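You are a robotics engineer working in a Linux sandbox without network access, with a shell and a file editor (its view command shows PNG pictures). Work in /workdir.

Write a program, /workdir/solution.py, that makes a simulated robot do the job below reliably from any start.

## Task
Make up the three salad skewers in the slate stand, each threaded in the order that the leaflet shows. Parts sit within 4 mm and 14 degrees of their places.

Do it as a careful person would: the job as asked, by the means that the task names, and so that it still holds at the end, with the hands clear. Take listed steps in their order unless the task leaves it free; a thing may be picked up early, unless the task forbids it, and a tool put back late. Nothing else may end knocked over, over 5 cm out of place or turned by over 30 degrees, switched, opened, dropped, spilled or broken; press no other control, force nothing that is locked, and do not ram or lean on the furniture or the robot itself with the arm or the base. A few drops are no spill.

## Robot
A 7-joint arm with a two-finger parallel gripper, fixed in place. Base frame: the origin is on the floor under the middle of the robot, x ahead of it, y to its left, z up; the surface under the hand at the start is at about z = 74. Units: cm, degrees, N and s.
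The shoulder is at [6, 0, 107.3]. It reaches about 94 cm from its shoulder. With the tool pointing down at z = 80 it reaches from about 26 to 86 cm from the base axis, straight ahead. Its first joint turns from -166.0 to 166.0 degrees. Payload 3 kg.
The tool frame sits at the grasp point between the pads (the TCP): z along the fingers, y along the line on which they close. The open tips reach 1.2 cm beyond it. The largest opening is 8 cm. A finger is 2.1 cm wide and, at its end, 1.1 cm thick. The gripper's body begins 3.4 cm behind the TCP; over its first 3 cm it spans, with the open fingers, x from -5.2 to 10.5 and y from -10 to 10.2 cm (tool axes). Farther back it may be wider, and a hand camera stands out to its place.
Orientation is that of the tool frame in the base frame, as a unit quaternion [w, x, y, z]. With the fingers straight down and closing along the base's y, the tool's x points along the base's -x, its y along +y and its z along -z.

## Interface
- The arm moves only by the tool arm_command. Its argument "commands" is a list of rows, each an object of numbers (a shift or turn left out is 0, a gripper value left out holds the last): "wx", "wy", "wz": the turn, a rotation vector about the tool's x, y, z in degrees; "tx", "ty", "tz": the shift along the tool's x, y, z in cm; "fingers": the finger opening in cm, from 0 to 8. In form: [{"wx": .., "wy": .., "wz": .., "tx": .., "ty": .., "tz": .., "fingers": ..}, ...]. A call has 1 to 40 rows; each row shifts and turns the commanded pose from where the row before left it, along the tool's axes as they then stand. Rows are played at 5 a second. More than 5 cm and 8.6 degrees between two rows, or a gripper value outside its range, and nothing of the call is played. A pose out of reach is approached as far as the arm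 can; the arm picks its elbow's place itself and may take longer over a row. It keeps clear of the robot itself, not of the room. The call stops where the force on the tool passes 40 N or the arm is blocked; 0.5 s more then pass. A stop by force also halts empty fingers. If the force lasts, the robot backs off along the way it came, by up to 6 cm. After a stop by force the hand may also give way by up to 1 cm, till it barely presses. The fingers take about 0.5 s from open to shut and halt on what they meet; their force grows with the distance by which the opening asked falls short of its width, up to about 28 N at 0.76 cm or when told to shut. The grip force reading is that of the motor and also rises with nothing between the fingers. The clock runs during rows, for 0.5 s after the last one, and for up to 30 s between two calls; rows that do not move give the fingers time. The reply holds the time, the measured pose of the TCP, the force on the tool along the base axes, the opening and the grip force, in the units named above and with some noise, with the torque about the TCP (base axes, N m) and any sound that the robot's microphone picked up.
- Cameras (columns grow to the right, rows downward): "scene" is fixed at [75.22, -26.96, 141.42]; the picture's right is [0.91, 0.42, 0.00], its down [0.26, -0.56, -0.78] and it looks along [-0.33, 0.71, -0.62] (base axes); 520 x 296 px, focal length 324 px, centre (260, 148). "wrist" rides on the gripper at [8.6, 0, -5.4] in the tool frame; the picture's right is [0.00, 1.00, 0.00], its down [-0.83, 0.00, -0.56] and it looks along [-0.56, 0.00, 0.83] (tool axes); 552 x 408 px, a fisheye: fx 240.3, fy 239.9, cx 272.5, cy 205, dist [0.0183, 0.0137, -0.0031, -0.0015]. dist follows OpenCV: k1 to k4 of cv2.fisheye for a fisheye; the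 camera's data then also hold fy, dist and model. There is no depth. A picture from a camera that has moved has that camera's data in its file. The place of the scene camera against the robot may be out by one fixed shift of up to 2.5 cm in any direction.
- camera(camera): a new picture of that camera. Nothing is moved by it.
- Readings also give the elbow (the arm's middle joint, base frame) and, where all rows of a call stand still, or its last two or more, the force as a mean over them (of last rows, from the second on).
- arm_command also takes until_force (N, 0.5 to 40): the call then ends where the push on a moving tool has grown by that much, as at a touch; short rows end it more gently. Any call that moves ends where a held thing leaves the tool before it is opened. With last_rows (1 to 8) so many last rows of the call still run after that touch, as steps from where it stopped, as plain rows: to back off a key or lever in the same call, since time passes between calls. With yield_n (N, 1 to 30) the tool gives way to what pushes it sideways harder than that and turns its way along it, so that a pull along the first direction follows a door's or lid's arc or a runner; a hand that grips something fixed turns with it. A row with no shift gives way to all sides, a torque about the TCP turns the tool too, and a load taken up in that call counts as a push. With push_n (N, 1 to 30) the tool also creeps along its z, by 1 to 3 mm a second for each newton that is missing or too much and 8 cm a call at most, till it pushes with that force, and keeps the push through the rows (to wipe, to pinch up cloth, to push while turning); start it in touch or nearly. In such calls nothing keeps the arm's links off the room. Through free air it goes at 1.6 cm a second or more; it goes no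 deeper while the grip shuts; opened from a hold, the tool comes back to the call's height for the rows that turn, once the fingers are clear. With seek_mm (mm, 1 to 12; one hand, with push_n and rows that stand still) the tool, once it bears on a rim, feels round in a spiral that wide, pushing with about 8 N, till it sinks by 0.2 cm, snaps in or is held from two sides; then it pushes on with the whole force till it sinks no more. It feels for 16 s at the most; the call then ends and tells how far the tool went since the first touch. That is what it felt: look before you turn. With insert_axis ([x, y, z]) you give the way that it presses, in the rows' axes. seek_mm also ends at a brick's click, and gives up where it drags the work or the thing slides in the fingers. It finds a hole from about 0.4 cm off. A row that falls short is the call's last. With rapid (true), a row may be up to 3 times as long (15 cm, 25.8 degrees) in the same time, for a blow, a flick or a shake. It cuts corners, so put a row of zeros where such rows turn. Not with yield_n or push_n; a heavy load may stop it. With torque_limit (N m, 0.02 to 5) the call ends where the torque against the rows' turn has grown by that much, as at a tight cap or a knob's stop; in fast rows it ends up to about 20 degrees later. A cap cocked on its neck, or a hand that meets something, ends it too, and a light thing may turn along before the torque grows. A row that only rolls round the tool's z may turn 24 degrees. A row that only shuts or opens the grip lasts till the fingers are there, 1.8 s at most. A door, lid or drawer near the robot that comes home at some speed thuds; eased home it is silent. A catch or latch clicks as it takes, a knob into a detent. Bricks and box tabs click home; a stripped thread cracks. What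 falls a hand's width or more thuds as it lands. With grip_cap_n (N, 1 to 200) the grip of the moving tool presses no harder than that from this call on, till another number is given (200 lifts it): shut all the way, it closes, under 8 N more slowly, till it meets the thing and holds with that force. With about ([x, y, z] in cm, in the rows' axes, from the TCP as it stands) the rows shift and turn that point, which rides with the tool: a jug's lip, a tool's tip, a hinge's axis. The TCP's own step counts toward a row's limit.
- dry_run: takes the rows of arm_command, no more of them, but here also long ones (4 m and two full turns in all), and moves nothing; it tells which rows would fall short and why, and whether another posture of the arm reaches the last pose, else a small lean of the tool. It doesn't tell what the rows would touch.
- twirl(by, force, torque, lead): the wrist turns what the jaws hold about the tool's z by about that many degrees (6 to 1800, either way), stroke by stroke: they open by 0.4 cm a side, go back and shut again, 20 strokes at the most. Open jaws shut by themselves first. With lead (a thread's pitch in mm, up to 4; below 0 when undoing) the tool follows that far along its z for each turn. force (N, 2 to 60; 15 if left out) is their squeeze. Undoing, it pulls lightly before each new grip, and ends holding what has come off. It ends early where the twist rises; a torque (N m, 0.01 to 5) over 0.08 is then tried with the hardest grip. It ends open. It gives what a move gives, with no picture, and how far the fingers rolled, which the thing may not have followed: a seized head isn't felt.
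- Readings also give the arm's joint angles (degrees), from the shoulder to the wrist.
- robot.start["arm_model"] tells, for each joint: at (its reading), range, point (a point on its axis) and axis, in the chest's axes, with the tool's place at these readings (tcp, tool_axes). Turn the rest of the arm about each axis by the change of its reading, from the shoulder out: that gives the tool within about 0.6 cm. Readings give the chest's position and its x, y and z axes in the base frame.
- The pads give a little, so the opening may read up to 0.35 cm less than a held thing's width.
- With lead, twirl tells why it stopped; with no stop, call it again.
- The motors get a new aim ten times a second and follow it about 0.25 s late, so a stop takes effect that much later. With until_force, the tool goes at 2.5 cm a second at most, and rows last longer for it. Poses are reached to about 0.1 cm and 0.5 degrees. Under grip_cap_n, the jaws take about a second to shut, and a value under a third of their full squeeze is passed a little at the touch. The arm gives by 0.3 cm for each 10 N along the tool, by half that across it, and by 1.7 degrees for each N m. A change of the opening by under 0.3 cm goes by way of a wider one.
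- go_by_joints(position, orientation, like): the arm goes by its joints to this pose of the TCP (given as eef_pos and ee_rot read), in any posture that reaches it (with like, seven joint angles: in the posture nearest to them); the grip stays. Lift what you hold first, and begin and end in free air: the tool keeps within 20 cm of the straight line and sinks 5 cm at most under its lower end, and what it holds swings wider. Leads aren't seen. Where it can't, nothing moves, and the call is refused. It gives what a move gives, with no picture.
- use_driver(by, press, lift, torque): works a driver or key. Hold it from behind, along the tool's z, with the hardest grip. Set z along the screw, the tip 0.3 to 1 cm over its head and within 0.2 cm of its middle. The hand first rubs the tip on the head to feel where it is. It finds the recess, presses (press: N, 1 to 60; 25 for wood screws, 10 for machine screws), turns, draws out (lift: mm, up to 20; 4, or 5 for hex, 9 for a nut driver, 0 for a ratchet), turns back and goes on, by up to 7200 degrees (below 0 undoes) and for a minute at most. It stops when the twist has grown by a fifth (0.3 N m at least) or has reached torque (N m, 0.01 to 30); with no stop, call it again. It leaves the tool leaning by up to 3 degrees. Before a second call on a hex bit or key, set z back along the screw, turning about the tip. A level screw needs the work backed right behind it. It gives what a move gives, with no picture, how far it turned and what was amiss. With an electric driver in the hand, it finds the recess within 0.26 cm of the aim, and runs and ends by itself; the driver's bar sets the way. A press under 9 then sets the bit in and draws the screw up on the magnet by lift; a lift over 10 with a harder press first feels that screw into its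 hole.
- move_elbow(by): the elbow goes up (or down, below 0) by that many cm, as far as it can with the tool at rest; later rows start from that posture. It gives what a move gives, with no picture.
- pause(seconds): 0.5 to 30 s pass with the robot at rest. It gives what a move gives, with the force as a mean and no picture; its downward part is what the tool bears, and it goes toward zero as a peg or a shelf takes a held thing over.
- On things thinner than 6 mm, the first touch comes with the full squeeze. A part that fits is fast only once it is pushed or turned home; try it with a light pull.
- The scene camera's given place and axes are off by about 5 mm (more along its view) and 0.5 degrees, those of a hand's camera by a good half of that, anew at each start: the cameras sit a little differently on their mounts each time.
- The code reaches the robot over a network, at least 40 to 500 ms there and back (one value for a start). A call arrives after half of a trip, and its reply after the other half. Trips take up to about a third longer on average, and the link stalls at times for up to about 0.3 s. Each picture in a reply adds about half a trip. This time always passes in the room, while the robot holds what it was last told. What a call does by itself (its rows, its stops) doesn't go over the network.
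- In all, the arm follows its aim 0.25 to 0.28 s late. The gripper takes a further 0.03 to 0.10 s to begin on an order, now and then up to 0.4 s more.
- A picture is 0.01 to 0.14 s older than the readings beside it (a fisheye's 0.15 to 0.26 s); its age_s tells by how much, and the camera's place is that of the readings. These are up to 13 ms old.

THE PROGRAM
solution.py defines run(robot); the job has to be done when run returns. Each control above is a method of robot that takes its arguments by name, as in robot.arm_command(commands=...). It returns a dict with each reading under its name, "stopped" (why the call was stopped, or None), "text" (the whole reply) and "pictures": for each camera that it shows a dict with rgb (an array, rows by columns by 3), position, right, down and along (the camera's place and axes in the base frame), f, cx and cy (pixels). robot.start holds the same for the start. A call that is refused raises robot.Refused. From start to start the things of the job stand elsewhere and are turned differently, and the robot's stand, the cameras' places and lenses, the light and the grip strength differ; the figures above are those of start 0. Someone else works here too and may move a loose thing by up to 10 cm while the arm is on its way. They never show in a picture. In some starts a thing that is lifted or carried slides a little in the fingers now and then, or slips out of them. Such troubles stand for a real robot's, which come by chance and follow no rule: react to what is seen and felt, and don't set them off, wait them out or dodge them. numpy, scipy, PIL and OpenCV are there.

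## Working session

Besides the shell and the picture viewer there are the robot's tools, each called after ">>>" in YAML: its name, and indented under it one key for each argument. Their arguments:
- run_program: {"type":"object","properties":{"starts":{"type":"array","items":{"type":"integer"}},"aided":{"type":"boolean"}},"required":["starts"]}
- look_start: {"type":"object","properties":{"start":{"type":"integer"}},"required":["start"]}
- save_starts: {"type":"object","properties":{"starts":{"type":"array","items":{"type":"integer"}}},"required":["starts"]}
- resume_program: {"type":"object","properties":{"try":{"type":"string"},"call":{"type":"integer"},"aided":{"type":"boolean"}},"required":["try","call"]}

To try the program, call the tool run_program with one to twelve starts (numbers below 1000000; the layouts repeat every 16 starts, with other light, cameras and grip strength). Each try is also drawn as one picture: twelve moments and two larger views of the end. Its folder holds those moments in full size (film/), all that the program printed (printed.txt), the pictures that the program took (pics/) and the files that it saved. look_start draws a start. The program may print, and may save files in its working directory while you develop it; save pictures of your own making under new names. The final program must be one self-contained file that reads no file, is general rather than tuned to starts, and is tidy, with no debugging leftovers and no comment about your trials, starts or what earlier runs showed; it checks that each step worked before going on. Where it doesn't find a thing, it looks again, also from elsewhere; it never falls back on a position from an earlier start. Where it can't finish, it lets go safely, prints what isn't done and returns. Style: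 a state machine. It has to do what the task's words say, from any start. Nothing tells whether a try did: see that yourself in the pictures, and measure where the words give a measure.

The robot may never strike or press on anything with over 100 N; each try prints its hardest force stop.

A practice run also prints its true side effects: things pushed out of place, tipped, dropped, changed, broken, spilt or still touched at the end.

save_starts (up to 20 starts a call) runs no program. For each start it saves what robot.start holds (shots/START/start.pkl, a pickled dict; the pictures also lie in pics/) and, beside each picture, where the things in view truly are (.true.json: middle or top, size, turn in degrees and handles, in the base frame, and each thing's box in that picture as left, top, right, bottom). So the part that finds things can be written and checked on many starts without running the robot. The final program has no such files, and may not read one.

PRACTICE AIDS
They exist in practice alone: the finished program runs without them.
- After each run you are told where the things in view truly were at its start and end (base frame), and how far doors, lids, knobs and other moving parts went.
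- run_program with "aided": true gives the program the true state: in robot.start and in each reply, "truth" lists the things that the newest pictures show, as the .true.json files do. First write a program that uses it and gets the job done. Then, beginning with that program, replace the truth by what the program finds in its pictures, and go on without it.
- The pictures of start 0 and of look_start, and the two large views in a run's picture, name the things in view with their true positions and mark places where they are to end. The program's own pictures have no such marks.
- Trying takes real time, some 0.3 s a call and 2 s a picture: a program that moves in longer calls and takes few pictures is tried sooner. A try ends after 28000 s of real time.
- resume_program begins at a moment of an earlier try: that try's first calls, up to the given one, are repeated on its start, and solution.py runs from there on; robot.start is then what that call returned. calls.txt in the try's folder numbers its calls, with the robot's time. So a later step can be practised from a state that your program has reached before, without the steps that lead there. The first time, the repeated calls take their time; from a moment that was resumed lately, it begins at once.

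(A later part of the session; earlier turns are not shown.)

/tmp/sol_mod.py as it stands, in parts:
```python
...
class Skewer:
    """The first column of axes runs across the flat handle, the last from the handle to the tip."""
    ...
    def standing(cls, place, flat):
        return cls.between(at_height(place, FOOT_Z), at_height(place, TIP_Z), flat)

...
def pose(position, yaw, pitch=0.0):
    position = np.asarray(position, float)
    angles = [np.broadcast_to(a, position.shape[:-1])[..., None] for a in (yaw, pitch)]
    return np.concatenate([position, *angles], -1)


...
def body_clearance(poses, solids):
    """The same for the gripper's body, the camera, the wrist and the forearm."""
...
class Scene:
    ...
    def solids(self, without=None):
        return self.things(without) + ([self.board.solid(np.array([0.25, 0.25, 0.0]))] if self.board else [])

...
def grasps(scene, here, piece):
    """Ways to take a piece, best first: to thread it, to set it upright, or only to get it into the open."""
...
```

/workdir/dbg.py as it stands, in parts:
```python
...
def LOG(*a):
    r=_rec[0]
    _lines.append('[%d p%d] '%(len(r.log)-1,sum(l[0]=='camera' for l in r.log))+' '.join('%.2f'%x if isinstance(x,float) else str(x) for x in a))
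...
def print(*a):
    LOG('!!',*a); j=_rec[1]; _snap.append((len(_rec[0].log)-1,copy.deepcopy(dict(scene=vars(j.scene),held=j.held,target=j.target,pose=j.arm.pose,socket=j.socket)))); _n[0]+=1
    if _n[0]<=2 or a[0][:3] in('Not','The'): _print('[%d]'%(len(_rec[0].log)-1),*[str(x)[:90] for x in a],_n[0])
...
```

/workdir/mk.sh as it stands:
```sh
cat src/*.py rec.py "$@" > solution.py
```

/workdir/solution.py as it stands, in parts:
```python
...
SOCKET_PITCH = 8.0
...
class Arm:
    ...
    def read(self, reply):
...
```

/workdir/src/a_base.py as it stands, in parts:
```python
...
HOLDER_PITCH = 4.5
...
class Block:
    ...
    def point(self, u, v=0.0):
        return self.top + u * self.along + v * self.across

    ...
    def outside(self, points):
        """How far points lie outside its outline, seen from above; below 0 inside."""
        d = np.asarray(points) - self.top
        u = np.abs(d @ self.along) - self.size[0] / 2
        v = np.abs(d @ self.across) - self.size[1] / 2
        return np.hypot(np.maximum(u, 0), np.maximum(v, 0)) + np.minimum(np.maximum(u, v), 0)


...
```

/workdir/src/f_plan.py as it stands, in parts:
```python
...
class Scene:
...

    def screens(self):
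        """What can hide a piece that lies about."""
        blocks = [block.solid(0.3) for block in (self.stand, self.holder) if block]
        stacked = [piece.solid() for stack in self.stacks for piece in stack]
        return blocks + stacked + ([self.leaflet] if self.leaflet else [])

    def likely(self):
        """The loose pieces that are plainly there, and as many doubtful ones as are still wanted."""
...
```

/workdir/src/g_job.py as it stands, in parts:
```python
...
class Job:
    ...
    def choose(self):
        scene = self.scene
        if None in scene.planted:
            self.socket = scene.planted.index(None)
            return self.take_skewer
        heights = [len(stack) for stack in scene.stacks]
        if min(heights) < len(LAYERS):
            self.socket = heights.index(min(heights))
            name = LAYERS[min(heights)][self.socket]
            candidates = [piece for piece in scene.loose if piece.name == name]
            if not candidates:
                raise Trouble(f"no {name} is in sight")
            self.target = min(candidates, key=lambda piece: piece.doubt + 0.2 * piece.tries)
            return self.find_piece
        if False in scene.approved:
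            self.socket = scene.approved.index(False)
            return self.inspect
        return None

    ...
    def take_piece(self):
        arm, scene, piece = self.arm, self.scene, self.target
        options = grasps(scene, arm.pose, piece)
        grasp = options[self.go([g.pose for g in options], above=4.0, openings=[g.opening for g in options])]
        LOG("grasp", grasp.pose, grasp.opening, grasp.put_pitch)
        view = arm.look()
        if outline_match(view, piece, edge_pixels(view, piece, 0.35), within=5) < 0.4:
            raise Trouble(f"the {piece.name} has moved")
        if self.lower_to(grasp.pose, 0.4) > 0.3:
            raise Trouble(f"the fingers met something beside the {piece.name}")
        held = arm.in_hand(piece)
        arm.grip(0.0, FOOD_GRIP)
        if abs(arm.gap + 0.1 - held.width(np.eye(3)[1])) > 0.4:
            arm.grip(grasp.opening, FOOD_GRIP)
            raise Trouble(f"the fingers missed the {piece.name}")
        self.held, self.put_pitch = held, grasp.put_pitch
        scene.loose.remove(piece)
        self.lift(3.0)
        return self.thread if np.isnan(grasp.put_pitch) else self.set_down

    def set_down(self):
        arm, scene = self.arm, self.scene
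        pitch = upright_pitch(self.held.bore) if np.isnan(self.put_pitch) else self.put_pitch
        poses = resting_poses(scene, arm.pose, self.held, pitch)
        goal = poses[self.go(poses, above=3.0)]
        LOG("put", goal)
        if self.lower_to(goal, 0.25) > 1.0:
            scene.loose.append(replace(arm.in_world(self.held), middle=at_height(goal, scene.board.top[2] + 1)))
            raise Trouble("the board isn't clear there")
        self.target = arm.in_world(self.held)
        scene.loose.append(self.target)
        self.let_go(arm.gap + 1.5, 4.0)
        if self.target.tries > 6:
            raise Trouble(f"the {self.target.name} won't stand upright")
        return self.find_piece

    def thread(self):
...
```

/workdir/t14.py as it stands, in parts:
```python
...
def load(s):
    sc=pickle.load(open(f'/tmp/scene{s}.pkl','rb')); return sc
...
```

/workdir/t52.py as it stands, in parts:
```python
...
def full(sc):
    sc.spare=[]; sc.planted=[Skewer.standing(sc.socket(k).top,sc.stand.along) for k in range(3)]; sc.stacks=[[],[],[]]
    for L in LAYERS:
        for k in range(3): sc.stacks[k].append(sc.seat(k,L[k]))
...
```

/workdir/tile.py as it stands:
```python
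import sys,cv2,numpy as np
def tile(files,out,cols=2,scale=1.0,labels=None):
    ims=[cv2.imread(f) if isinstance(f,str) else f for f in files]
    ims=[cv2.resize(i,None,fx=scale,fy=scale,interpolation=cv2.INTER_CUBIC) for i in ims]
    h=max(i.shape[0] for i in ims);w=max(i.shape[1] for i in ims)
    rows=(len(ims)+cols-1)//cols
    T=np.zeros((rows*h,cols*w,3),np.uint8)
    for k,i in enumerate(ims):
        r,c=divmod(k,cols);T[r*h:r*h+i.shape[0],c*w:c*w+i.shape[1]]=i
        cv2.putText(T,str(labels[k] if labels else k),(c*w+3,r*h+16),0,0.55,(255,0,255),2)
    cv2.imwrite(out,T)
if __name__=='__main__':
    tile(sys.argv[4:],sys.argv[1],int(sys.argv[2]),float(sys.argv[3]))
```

```bash
cd /workdir; cat src/b_stand.py; cat dev.py rec.py dbg.py inject.py
```

```text
# ---------------------------------------------------------------- the stand

def is_brass(rgb):
    h, s, v = hsv(rgb)
    return (h > 25) & (h < 62) & (s > 0.25) & (v > 70)


def is_slate(rgb):
    _, _, v = hsv(rgb)
    return (v < 135) & (rgb[..., 0] - rgb[..., 2] < 10)


def stand_at(middle, yaw):
    """The stand with its long axis pointing to the right, as seen from the robot."""
    if heading(yaw + 90) @ at_height(middle, 0) < 0:
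        yaw += 180
    return Block(np.array(middle, float), wrap(yaw), STAND_SIZE)


def stand_match(view, stand):
    """How much of the slate is where it should be, times how little there is around it."""
    u, v = grid(span(11, 1), np.array([-2.9, -2.2, 2.2, 2.9]))
    top = stand.point(u, v)
    u, v = grid(span(11, 1), np.array([-7.5, 7.5]))
    around = stand.point(u, v)
    seen, seen_around = view.shows(top), view.shows(around)
    if seen.mean() < 0.6 or not seen_around.any():
        return 0.0
    slate = view.sample(top)[seen]
    lighter = view.sample(around)[seen_around].mean(-1) > 1.25 * np.median(slate.mean(-1))
    return is_slate(slate).mean() * min(1.0, 1.5 * lighter.mean())


def find_stand(view, z):
    """The stand, from three brass plates in a row on slate; None if it doesn't show."""
    spots = []
    for pixels in blobs(is_brass(view.rgb) & view.shows_pixels(pixel_grid(view)), 3):
        points = view.on_level(pixels, z)
        if np.ptp(points, axis=0).max() < 6 and norm(points.mean(0)[:2]) < 110:
            spots.append(points.mean(0))
    best, best_score = None, 0.6
    for a, b in itertools.combinations(spots, 2):
        if abs(norm(a - b) - 2 * SOCKET_PITCH) > 1.5:
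            continue
        middle = (a + b) / 2
        miss = min(norm(spot - middle) for spot in spots)
        if miss < 1.2:
            stand = stand_at(middle, bearing(b - a))
            score = stand_match(view, stand) - 0.1 * miss
            if score > best_score:
                best, best_score = stand, score
    return best


def pixel_grid(view):
    rows, cols = np.indices(view.raw.shape[:2])
    return np.stack([cols, rows], -1)


def plate_pixel(view, stand, socket):
    """Where the middle of an empty socket's plate shows in a view, or None."""
    u, v = grid(span(2.9, 0.04), span(2.3, 0.04))
    points = stand.point((socket - 1) * SOCKET_PITCH + u, v)
    if not view.shows(points[::10, ::10]).all():
        return None
    red = view.sample(points, smooth=True)[..., 0]
    patches = blobs(red > np.percentile(red, (50, 93)).mean(), 500)
    if not patches:
        return None
    plate = np.zeros(red.shape, bool)
    plate[tuple(max(patches, key=len).T[::-1])] = True
    distance = ndimage.distance_transform_edt(~ndimage.binary_fill_holes(plate))
    level = (np.median(red[plate]) + np.median(red[(distance > 5) & (distance < 10)])) / 2
    plate = ndimage.binary_fill_holes((red > level) & (distance < 4))
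    area = plate.sum() * 0.04 ** 2
    if not 0.8 < area / np.prod(PLATE_SIZE) < 1.25:
        return None
    return view.project(points[plate].mean(0))


def calibrate(views, stand):
    """Fit the camera's mount and the stand's place to the plates as seen from several sides."""
    def unpack(x):
        for view in views:
            view.correct(x[:6])
        return stand_at(x[6:9], x[9])

    def errors(x):
        block = unpack(x)
        misses = [view.project(block.point((k - 1) * SOCKET_PITCH)) - uv for view, k, uv in seen]
        return np.r_[np.ravel(misses) / 0.2, x[:6] / 0.3]

    x = np.r_[np.zeros(6), stand.top, stand.yaw]
    for _ in range(3):
        block = unpack(x)
        seen = [(view, k, plate_pixel(view, block, k)) for view in views for k in range(3)]
        seen = [s for s in seen if s[2] is not None]
        if len(seen) < 2 * len(views):
            return None
        fit = least_squares(errors, x, loss="soft_l1")
        x = fit.x
    if np.median(np.abs(fit.fun[:-6])) > 2.0:
        return None
    return x[:6], unpack(x)
import sys,glob,json,pickle,os
_src=''.join(open(f).read() for f in sorted(glob.glob('/workdir/src/*.py')))
open('/tmp/sol_mod.py','w').write(_src); sys.path.insert(0,'/tmp')
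import sol_mod as S
from sol_mod import *
from tile import tile
np.set_printoptions(precision=2,suppress=True,linewidth=170)
def loadview(path,mount=None):
    p=json.load(open(path.replace('.png','.json')));p['rgb']=cv2.imread(path)[...,::-1].copy();return View(p,mount)
def bgr(I): return np.clip(I[...,::-1],0,255).astype(np.uint8).copy()
def dataset(s):
    d=pickle.load(open('/workdir/cache.pkl','rb'))[s]
    return [loadview(f,d['mount']) for f in d['files'][1:]],Block(d['top'],d['yaw'],STAND_SIZE),d['truth']
def closeups():
    out=[]
    for d in sorted(glob.glob('/workdir/runs/011_*')+glob.glob('/workdir/runs/012_*')):
        m=pickle.load(open(d+'/meta.pkl','rb')); L=pickle.load(open(d+'/log.pkl','rb'))
        T=[t for n,k,rep in L for t in rep.get('truth') or []]
        names=dict(zip([i for i,l in enumerate(L) if l[0] in('start','camera')],sorted(glob.glob(d+'/pics/*_wrist.png'),key=lambda f:int(os.path.basename(f).split('_')[0]))))
        blocks=[Block(t,y,s) for (t,y),s in zip(m['blocks'],(STAND_SIZE,BOARD_SIZE,HOLDER_SIZE))]
        if d.endswith('start5'): blocks[1].top=blocks[1].top+4.2*blocks[1].across
        for name,c,files in m['meta']:
            t=min((t for t in T if name in t['name']),key=lambda t:norm(np.array(t['centre'])-c))
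            if norm(np.array(t['centre'])-c)>2: t=None
            out.append(dict(dir=d,name=name,c=c,files=[names[f] for f in files],truth=t,mount=m['mount'],blocks=blocks))
    return out
def draw_piece(w,p,edge=None,half=45,size=210):
    u,v=w.project(p.middle).astype(int); I=np.pad(w.rgb,((60,60),(60,60),(0,0)))[v-half+60:v+half+60,u-half+60:u+half+60]
    if p.name=='olive': I=255*(I/255)**.6
    k=size/(2*half); I=cv2.resize(bgr(I),(size,size),interpolation=cv2.INTER_CUBIC); f=lambda q:((q-[u-half,v-half]+.5)*k-.5)
    cv2.polylines(I,[(cv2.convexHull(f(w.project(p.surface())).astype(np.float32))*16).astype(np.int32)],True,(255,255,0),1,cv2.LINE_AA,4)
    m,n,fc=facing_end(w,p); cv2.circle(I,tuple((f(w.project(m))*16).astype(int)),30,(255,0,255),-1,cv2.LINE_AA,4)
    if edge is not None:
        for e in edge: cv2.circle(I,tuple(f(e).round().astype(int)),1,(0,0,0),-1)
    return I
def sheet(ims,cols,path='/workdir/v/o.png'):
    ims=list(ims)
    while len(ims)%cols: ims.append(ims[0]*0)
    cv2.imwrite(path,np.vstack([np.hstack(ims[i:i+cols]) for i in range(0,len(ims),cols)]))
import re
class Run:
    def __init__(s,d):
        if not os.path.isdir(d): d=sorted(glob.glob(f'/workdir/runs/{d}'))[-1]
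        s.d=d; s.L=pickle.load(open(d+'/log.pkl','rb')); m=pickle.load(open(d+'/meta.pkl','rb')); s.mount=m['mount']
        s.stand,s.board,s.holder=[b and Block(*b,z) for b,z in zip(m['blocks'],(STAND_SIZE,BOARD_SIZE,HOLDER_SIZE))]
        idx=[i for i,l in enumerate(s.L) if l[0]=='start' or l[0]=='camera' and l[1]['camera']=='wrist']
        s.files=dict(zip(idx,sorted(glob.glob(d+'/pics/*_wrist.png'),key=lambda f:int(os.path.basename(f).split('_')[0]))))
        s.lines=[(int(re.match(r'\[(\d+)',l).group(1)),l.split('] ',1)[1].strip()) for l in open(d+'/dbg.txt') if l.startswith('[')]
    def reading(s,i):
        while 'eef_pos' not in s.L[i][2]: i-=1
        return s.L[i][2]
    def arm(s,i):
        a=Arm.__new__(Arm); a.read(s.reading(i)); return a
    def pic(s,i,back=0):
        return [k for k in s.files if k<=i][-1-back]
    def view(s,i,back=0):
        k=s.pic(i,back); v=loadview(s.files[k],s.mount); v.gap=s.reading(k)['finger_gap']; return v
    def truth(s,i):
        while not s.L[i][2].get('truth'): i-=1
        return s.L[i][2]['truth']
    def near(s,i,name,p):
        T=[t for t in s.truth(i) if name in t['name']]
        return min(T,key=lambda t:norm(np.array(t['centre'])-p)) if T else None
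def nums(t): return np.array([float(x) for x in re.findall(r'-?\d+\.\d*|nan',t)])

def snap(R,i):
    def back(x):
        if isinstance(x,tuple) and len(x)==3 and isinstance(x[0],str) and x[0]=='@': return getattr(S,x[1])(**{k:back(v) for k,v in x[2].items()})
        if isinstance(x,dict): return {k:back(v) for k,v in x.items()}
        if isinstance(x,list): return [back(v) for v in x]
        return x
    d=back(pickle.load(open(R.d+'/snap.pkl','rb'))[i]); sc=Scene(); vars(sc).update(d['scene']); d['scene']=sc; return d


import pickle as _pickle
class Recorder:
    def __init__(s, robot):
        s._r=robot; s.start=robot.start; s.Refused=robot.Refused; s.log=[('start',{},s._strip(robot.start))]; s.truth=robot.start.get('truth'); s.last=robot.start
    def _strip(s,rep):
        return dict(rep)
    def __getattr__(s,name):
        f=getattr(s._r,name)
        def call(**k):
            rep=f(**k); s.log.append((name,k,s._strip(rep))); s.last=rep
            if rep.get('truth') is not None: s.truth=rep['truth']
            return rep
        return call
    def save(s):
        out=[]
        for n,k,rep in s.log:
            rep=dict(rep); rep['pictures']={c:{a:b for a,b in p.items() if a!='rgb'} for c,p in (rep.get('pictures') or {}).items()}
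            out.append((n,k,rep))
        _pickle.dump(out,open('log.pkl','wb'))


np.set_printoptions(precision=2,suppress=True,linewidth=200)
_n=[0]; _lines=[]; _rec=[None,None]; _snap=[]
def LOG(*a):
    r=_rec[0]
    _lines.append('[%d p%d] '%(len(r.log)-1,sum(l[0]=='camera' for l in r.log))+' '.join('%.2f'%x if isinstance(x,float) else str(x) for x in a))
_print=print
def print(*a):
    LOG('!!',*a); j=_rec[1]; _snap.append((len(_rec[0].log)-1,copy.deepcopy(dict(scene=vars(j.scene),held=j.held,target=j.target,pose=j.arm.pose,socket=j.socket)))); _n[0]+=1
    if _n[0]<=2 or a[0][:3] in('Not','The'): _print('[%d]'%(len(_rec[0].log)-1),*[str(x)[:90] for x in a],_n[0])
def run(robot):
    import traceback
    robot=Recorder(robot); _rec[0]=robot
    job=Job(robot); _rec[1]=job
    try: job.run()
    except Exception: _print(traceback.format_exc()[-1500:])
    open('dbg.txt','w').write('\n'.join(_lines)+'\n'); robot.save()
    sc=job.scene
    def plain(x):
        if isinstance(x,(Piece,Skewer,Block,Solid)): return ('@',type(x).__name__,{k:plain(v) for k,v in vars(x).items()})
        if isinstance(x,dict): return {k:plain(v) for k,v in x.items()}
        if isinstance(x,list): return [plain(v) for v in x]
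        return x
    _pickle.dump({i:plain(d) for i,d in _snap},open('snap.pkl','wb'))
    _pickle.dump(dict(mount=job.arm.mount,blocks=[b and (b.top,b.yaw) for b in (sc.stand,sc.board,sc.holder)]),open('meta.pkl','wb'))

_plain=Recorder.__getattr__; _rng=np.random.default_rng(); _count=[0]; _at=sorted(_rng.choice(np.arange(2,60),2,replace=False))
def _injecting(s,name):
    call=_plain(s,name)
    if name!='arm_command': return call
    def wrapped(**k):
        job=_rec[1]; rows=k['commands']
        if isinstance(job.held,Piece) and list(k)==['commands'] and len(rows)>4 and job.arm.gap>1:
            _count[0]+=1
            if _count[0] in _at:
                j=int(_rng.integers(1,len(rows)-1)); rows=[dict(r) for r in rows[:j+1]]; rows[-1]['fingers']=job.arm.gap+0.8
                call(commands=rows+[{'tx':0.}]*3); rep=dict(call(commands=[{'fingers':0.}]+[{'tx':0.}]*5))
                LOG('INJECT',job.held.name,np.array(rep['eef_pos'])); rep['stopped']='injected slip'; return rep
        return call(**k)
    return wrapped
Recorder.__getattr__=_injecting
```

```bash
cd /workdir; cat > t53.py <<'E'
from dev import *
S.LOG=lambda *a:None
from t52 import full
for s in range(16):
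    sc=pickle.load(open(f'/tmp/true{s}.pkl','rb')); line=[]
    sc.planted=[None]*3; sc.stacks=[[],[],[]]
    sc.spare=[Skewer.standing(sc.holder.point(k*HOLDER_PITCH),sc.holder.along) for k in(-1,0,1)]
    for p in sc.loose:
        u,v=(p.middle-sc.stand.top)@sc.stand.along,(p.middle-sc.stand.top)@sc.stand.across; D=np.hypot(max(abs(u)-8,0),v)
        if D<11.5:
            G=grasps(sc,pose([40,40,95],45,0),p)
            f=copy.copy(sc); full(f); H=grasps(f,pose([40,40,95],45,0),p)
            d=lambda G,sc:'NONE' if not G else 'pitch %.0f put %.0f room %.1f'%(G[0].pose[4],G[0].put_pitch,body_clearance(G[0].pose[None],sc.solids(p))[0])
            line.append('%-8s uv %5.1f %5.1f D %4.1f out %.1f tilt %2d -> %-30s | full %s'%(p.name,u,v,D,sc.stand.outside(p.middle),p.tilt,d(G,sc),d(H,f)))
    print(s,len(sc.loose),*line,sep='\n     ' if line else ' ',flush=True)
E
ls /tmp/true0.pkl && timeout 560 python -u t53.py
```

```text
/tmp/true0.pkl
0
     14
     cheese   uv   6.2   7.9 D  7.9 out 4.0 tilt  0 -> pitch -5 put nan room 0.4      | full pitch -25 put nan room 0.7
1
     15
     cucumber uv   8.3   8.4 D  8.4 out 4.5 tilt  0 -> pitch -5 put nan room 1.1      | full pitch -15 put nan room 0.4
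2
     13
     carrot   uv -11.4   9.3 D  9.9 out 5.4 tilt  0 -> pitch -5 put nan room 0.4      | full pitch -5 put nan room 0.4
     olive    uv  -3.8 -10.4 D 10.4 out 6.5 tilt  0 -> pitch 0 put nan room 2.2       | full pitch 0 put nan room 2.2
     tomato   uv   7.1  10.7 D 10.7 out 6.8 tilt  0 -> pitch -5 put nan room 1.9      | full pitch -15 put nan room 1.7
3
     14
     tomato   uv   2.5  -7.3 D  7.3 out 3.4 tilt  0 -> pitch 0 put nan room 1.0       | full pitch 5 put nan room 0.9
     carrot   uv   9.7  -9.4 D  9.6 out 5.5 tilt  0 -> pitch 0 put nan room 1.8       | full pitch 0 put nan room 1.8
4
     14
     cucumber uv   9.9   7.4 D  7.7 out 3.5 tilt  0 -> pitch -5 put nan room 1.2      | full pitch 5 put nan room 1.2
     cheese   uv   3.9  10.4 D 10.4 out 6.5 tilt  0 -> pitch -5 put nan room 1.7      | full pitch -20 put nan room 1.2
5
     15
     olive    uv  15.2   3.3 D  7.9 out 2.8 tilt  0 -> pitch -5 put nan room 1.7      | full pitch 5 put nan room 1.3
     cucumber uv   9.3   8.4 D  8.5 out 4.5 tilt  0 -> pitch -5 put nan room 2.0      | full pitch -15 put nan room 0.7
6
     13
     carrot   uv  10.3  -7.2 D  7.6 out 3.3 tilt  0 -> pitch -5 put nan room 0.7      | full pitch 0 put nan room 0.6
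7
     15
     cheese   uv   2.7   9.7 D  9.7 out 5.8 tilt  0 -> pitch -5 put nan room 1.0      | full pitch -25 put nan room 1.6
     tomato   uv   8.3 -10.3 D 10.3 out 6.4 tilt  0 -> pitch -5 put nan room 0.3      | full pitch 0 put nan room 0.4
8
     14
     tomato   uv  14.5  -0.8 D  6.5 out 2.1 tilt 42 -> pitch 0 put 0 room 0.5         | full pitch 5 put 5 room 0.7
     olive    uv   5.2   6.8 D  6.8 out 2.9 tilt  0 -> pitch -10 put nan room 1.2     | full pitch 5 put nan room 0.5
9
     13
     cheese   uv  11.0   8.0 D  8.6 out 4.1 tilt  0 -> pitch -5 put nan room 1.9      | full pitch 5 put nan room 1.7
     carrot   uv   6.7  -8.6 D  8.6 out 4.7 tilt  0 -> pitch 0 put nan room 1.4       | full pitch 0 put nan room 1.4
10
     15
     cucumber uv  -4.0   8.6 D  8.6 out 4.7 tilt  0 -> pitch -5 put nan room 2.1      | full pitch -5 put nan room 0.5
     cheese   uv  16.0  -8.1 D 11.4 out 5.5 tilt  0 -> pitch -5 put nan room 1.3      | full pitch -5 put nan room 1.3
     carrot   uv  -0.5  -8.2 D  8.2 out 4.3 tilt  0 -> pitch 0 put nan room 1.3       | full pitch 5 put nan room 1.8
     cucumber uv   2.6   8.7 D  8.7 out 4.8 tilt  0 -> pitch -5 put nan room 2.2      | full pitch -15 put nan room 0.5
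11
     13
     cucumber uv   9.8   7.4 D  7.6 out 3.5 tilt  0 -> pitch -10 put nan room 1.6     | full pitch 5 put nan room 1.1
12
     15
     cheese   uv   5.2  -6.6 D  6.6 out 2.7 tilt  0 -> pitch 0 put nan room 0.4       | full NONE
13
     15
     cucumber uv  15.9  -8.0 D 11.3 out 5.4 tilt  0 -> pitch 0 put nan room 1.6       | full pitch 0 put nan room 1.6
     carrot   uv  -8.0   9.8 D  9.8 out 5.9 tilt  0 -> pitch -5 put nan room 0.9      | full pitch -10 put nan room 1.1
     carrot   uv  14.6   9.4 D 11.5 out 5.9 tilt  0 -> pitch -10 put nan room 1.2     | full pitch -10 put nan room 1.2
14
     13
     carrot   uv  16.3  -5.7 D 10.1 out 4.3 tilt 89 -> pitch 5 put 5 room 1.1         | full pitch 5 put 5 room 1.1
15
     13
     carrot   uv  13.0  -7.5 D  9.0 out 3.7 tilt  0 -> pitch -5 put nan room 1.1      | full pitch -5 put nan room 1.1
     olive    uv   3.3  -9.3 D  9.3 out 5.4 tilt  0 -> pitch -5 put nan room 1.3      | full pitch -5 put nan room 1.3
```

```bash
cd /workdir; python - <<'E'
import json,glob,collections
for f in sorted(glob.glob('shots/*/pics/*scene*.true.json'))[:16]:
    T=json.load(open(f))
    T=T if isinstance(T,list) else T.get('things',T)
    print(f, collections.Counter(t['name'] for t in T).most_common(30) if f.startswith('shots/0/') else len(T))
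E
ls runs | tail -30
```

```text
shots/0/pics/000_scene.true.json [('steel skewer', 3), ('cheese cube', 3), ('carrot chunk', 3), ('black olive', 3), ('cucumber chunk', 2), ('cherry tomato', 2)]
shots/1/pics/000_scene.true.json 16
shots/10/pics/000_scene.true.json 16
shots/11/pics/000_scene.true.json 16
shots/12/pics/000_scene.true.json 16
shots/13/pics/000_scene.true.json 16
shots/14/pics/000_scene.true.json 16
shots/15/pics/000_scene.true.json 16
shots/2/pics/000_scene.true.json 16
shots/3/pics/000_scene.true.json 16
shots/35/pics/000_scene.true.json 16
shots/36/pics/000_scene.true.json 16
shots/4/pics/000_scene.true.json 16
shots/5/pics/000_scene.true.json 16
shots/51/pics/000_scene.true.json 16
shots/52/pics/000_scene.true.json 16
015_start29
015_start31
016_start23
017_start20
019_start32
019_start33
019_start34
019_start35
019_start36
019_start37
019_start39
019_start42
019_start43
019_start45
019_start46
019_start47
020_start0
021_start0
022_start2
023_start2
024_start48
024_start49
024_start50
024_start53
024_start54
024_start56
024_start57
024_start60
024_start61
024_start62
```

```bash
cd /workdir; python - <<'E'
import re
p='src/f_plan.py'; s=open(p).read()
s=s.replace('''    def screens(self):
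''','''    def is_cramped(self, piece):
        """Whether the skewers, once they stand, leave the hand little room at a loose piece."""
        return replace(self.stand, size=(2 * SOCKET_PITCH, 0.0)).outside(piece.middle) < 9.0

    def screens(self):
''')
open(p,'w').write(s)
p='src/g_job.py'; s=open(p).read()
s=s.replace('''        scene = self.scene
        if None in scene.planted:
            self.socket = scene.planted.index(None)
''','''        scene = self.scene
        cramped = [piece for piece in scene.likely() if scene.is_cramped(piece) and not piece.tries]
        if cramped and not any(scene.planted) and self.troubles < 4:
            self.target = cramped[0]        # goes onto the board before any skewer is in the way
            return self.find_piece
        if None in scene.planted:
            self.socket = scene.planted.index(None)
''')
s=s.replace('''        return self.thread if np.isnan(grasp.put_pitch) else self.set_down
''','''        return self.thread if np.isnan(grasp.put_pitch) and all(scene.planted) else self.set_down
''')
s=s.replace('''won't stand upright")
        return self.find_piece
''','''won't stand upright")
        return self.find_piece if all(scene.planted) else self.choose
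''')
open(p,'w').write(s)
E
cat > mkfinal.sh <<'E'
cat src/*.py | grep -v '^ *LOG(' > solution.py
E
sh mk.sh dbg.py; python -c "import ast;ast.parse(open('solution.py').read())"
```

```text
(no output)
```

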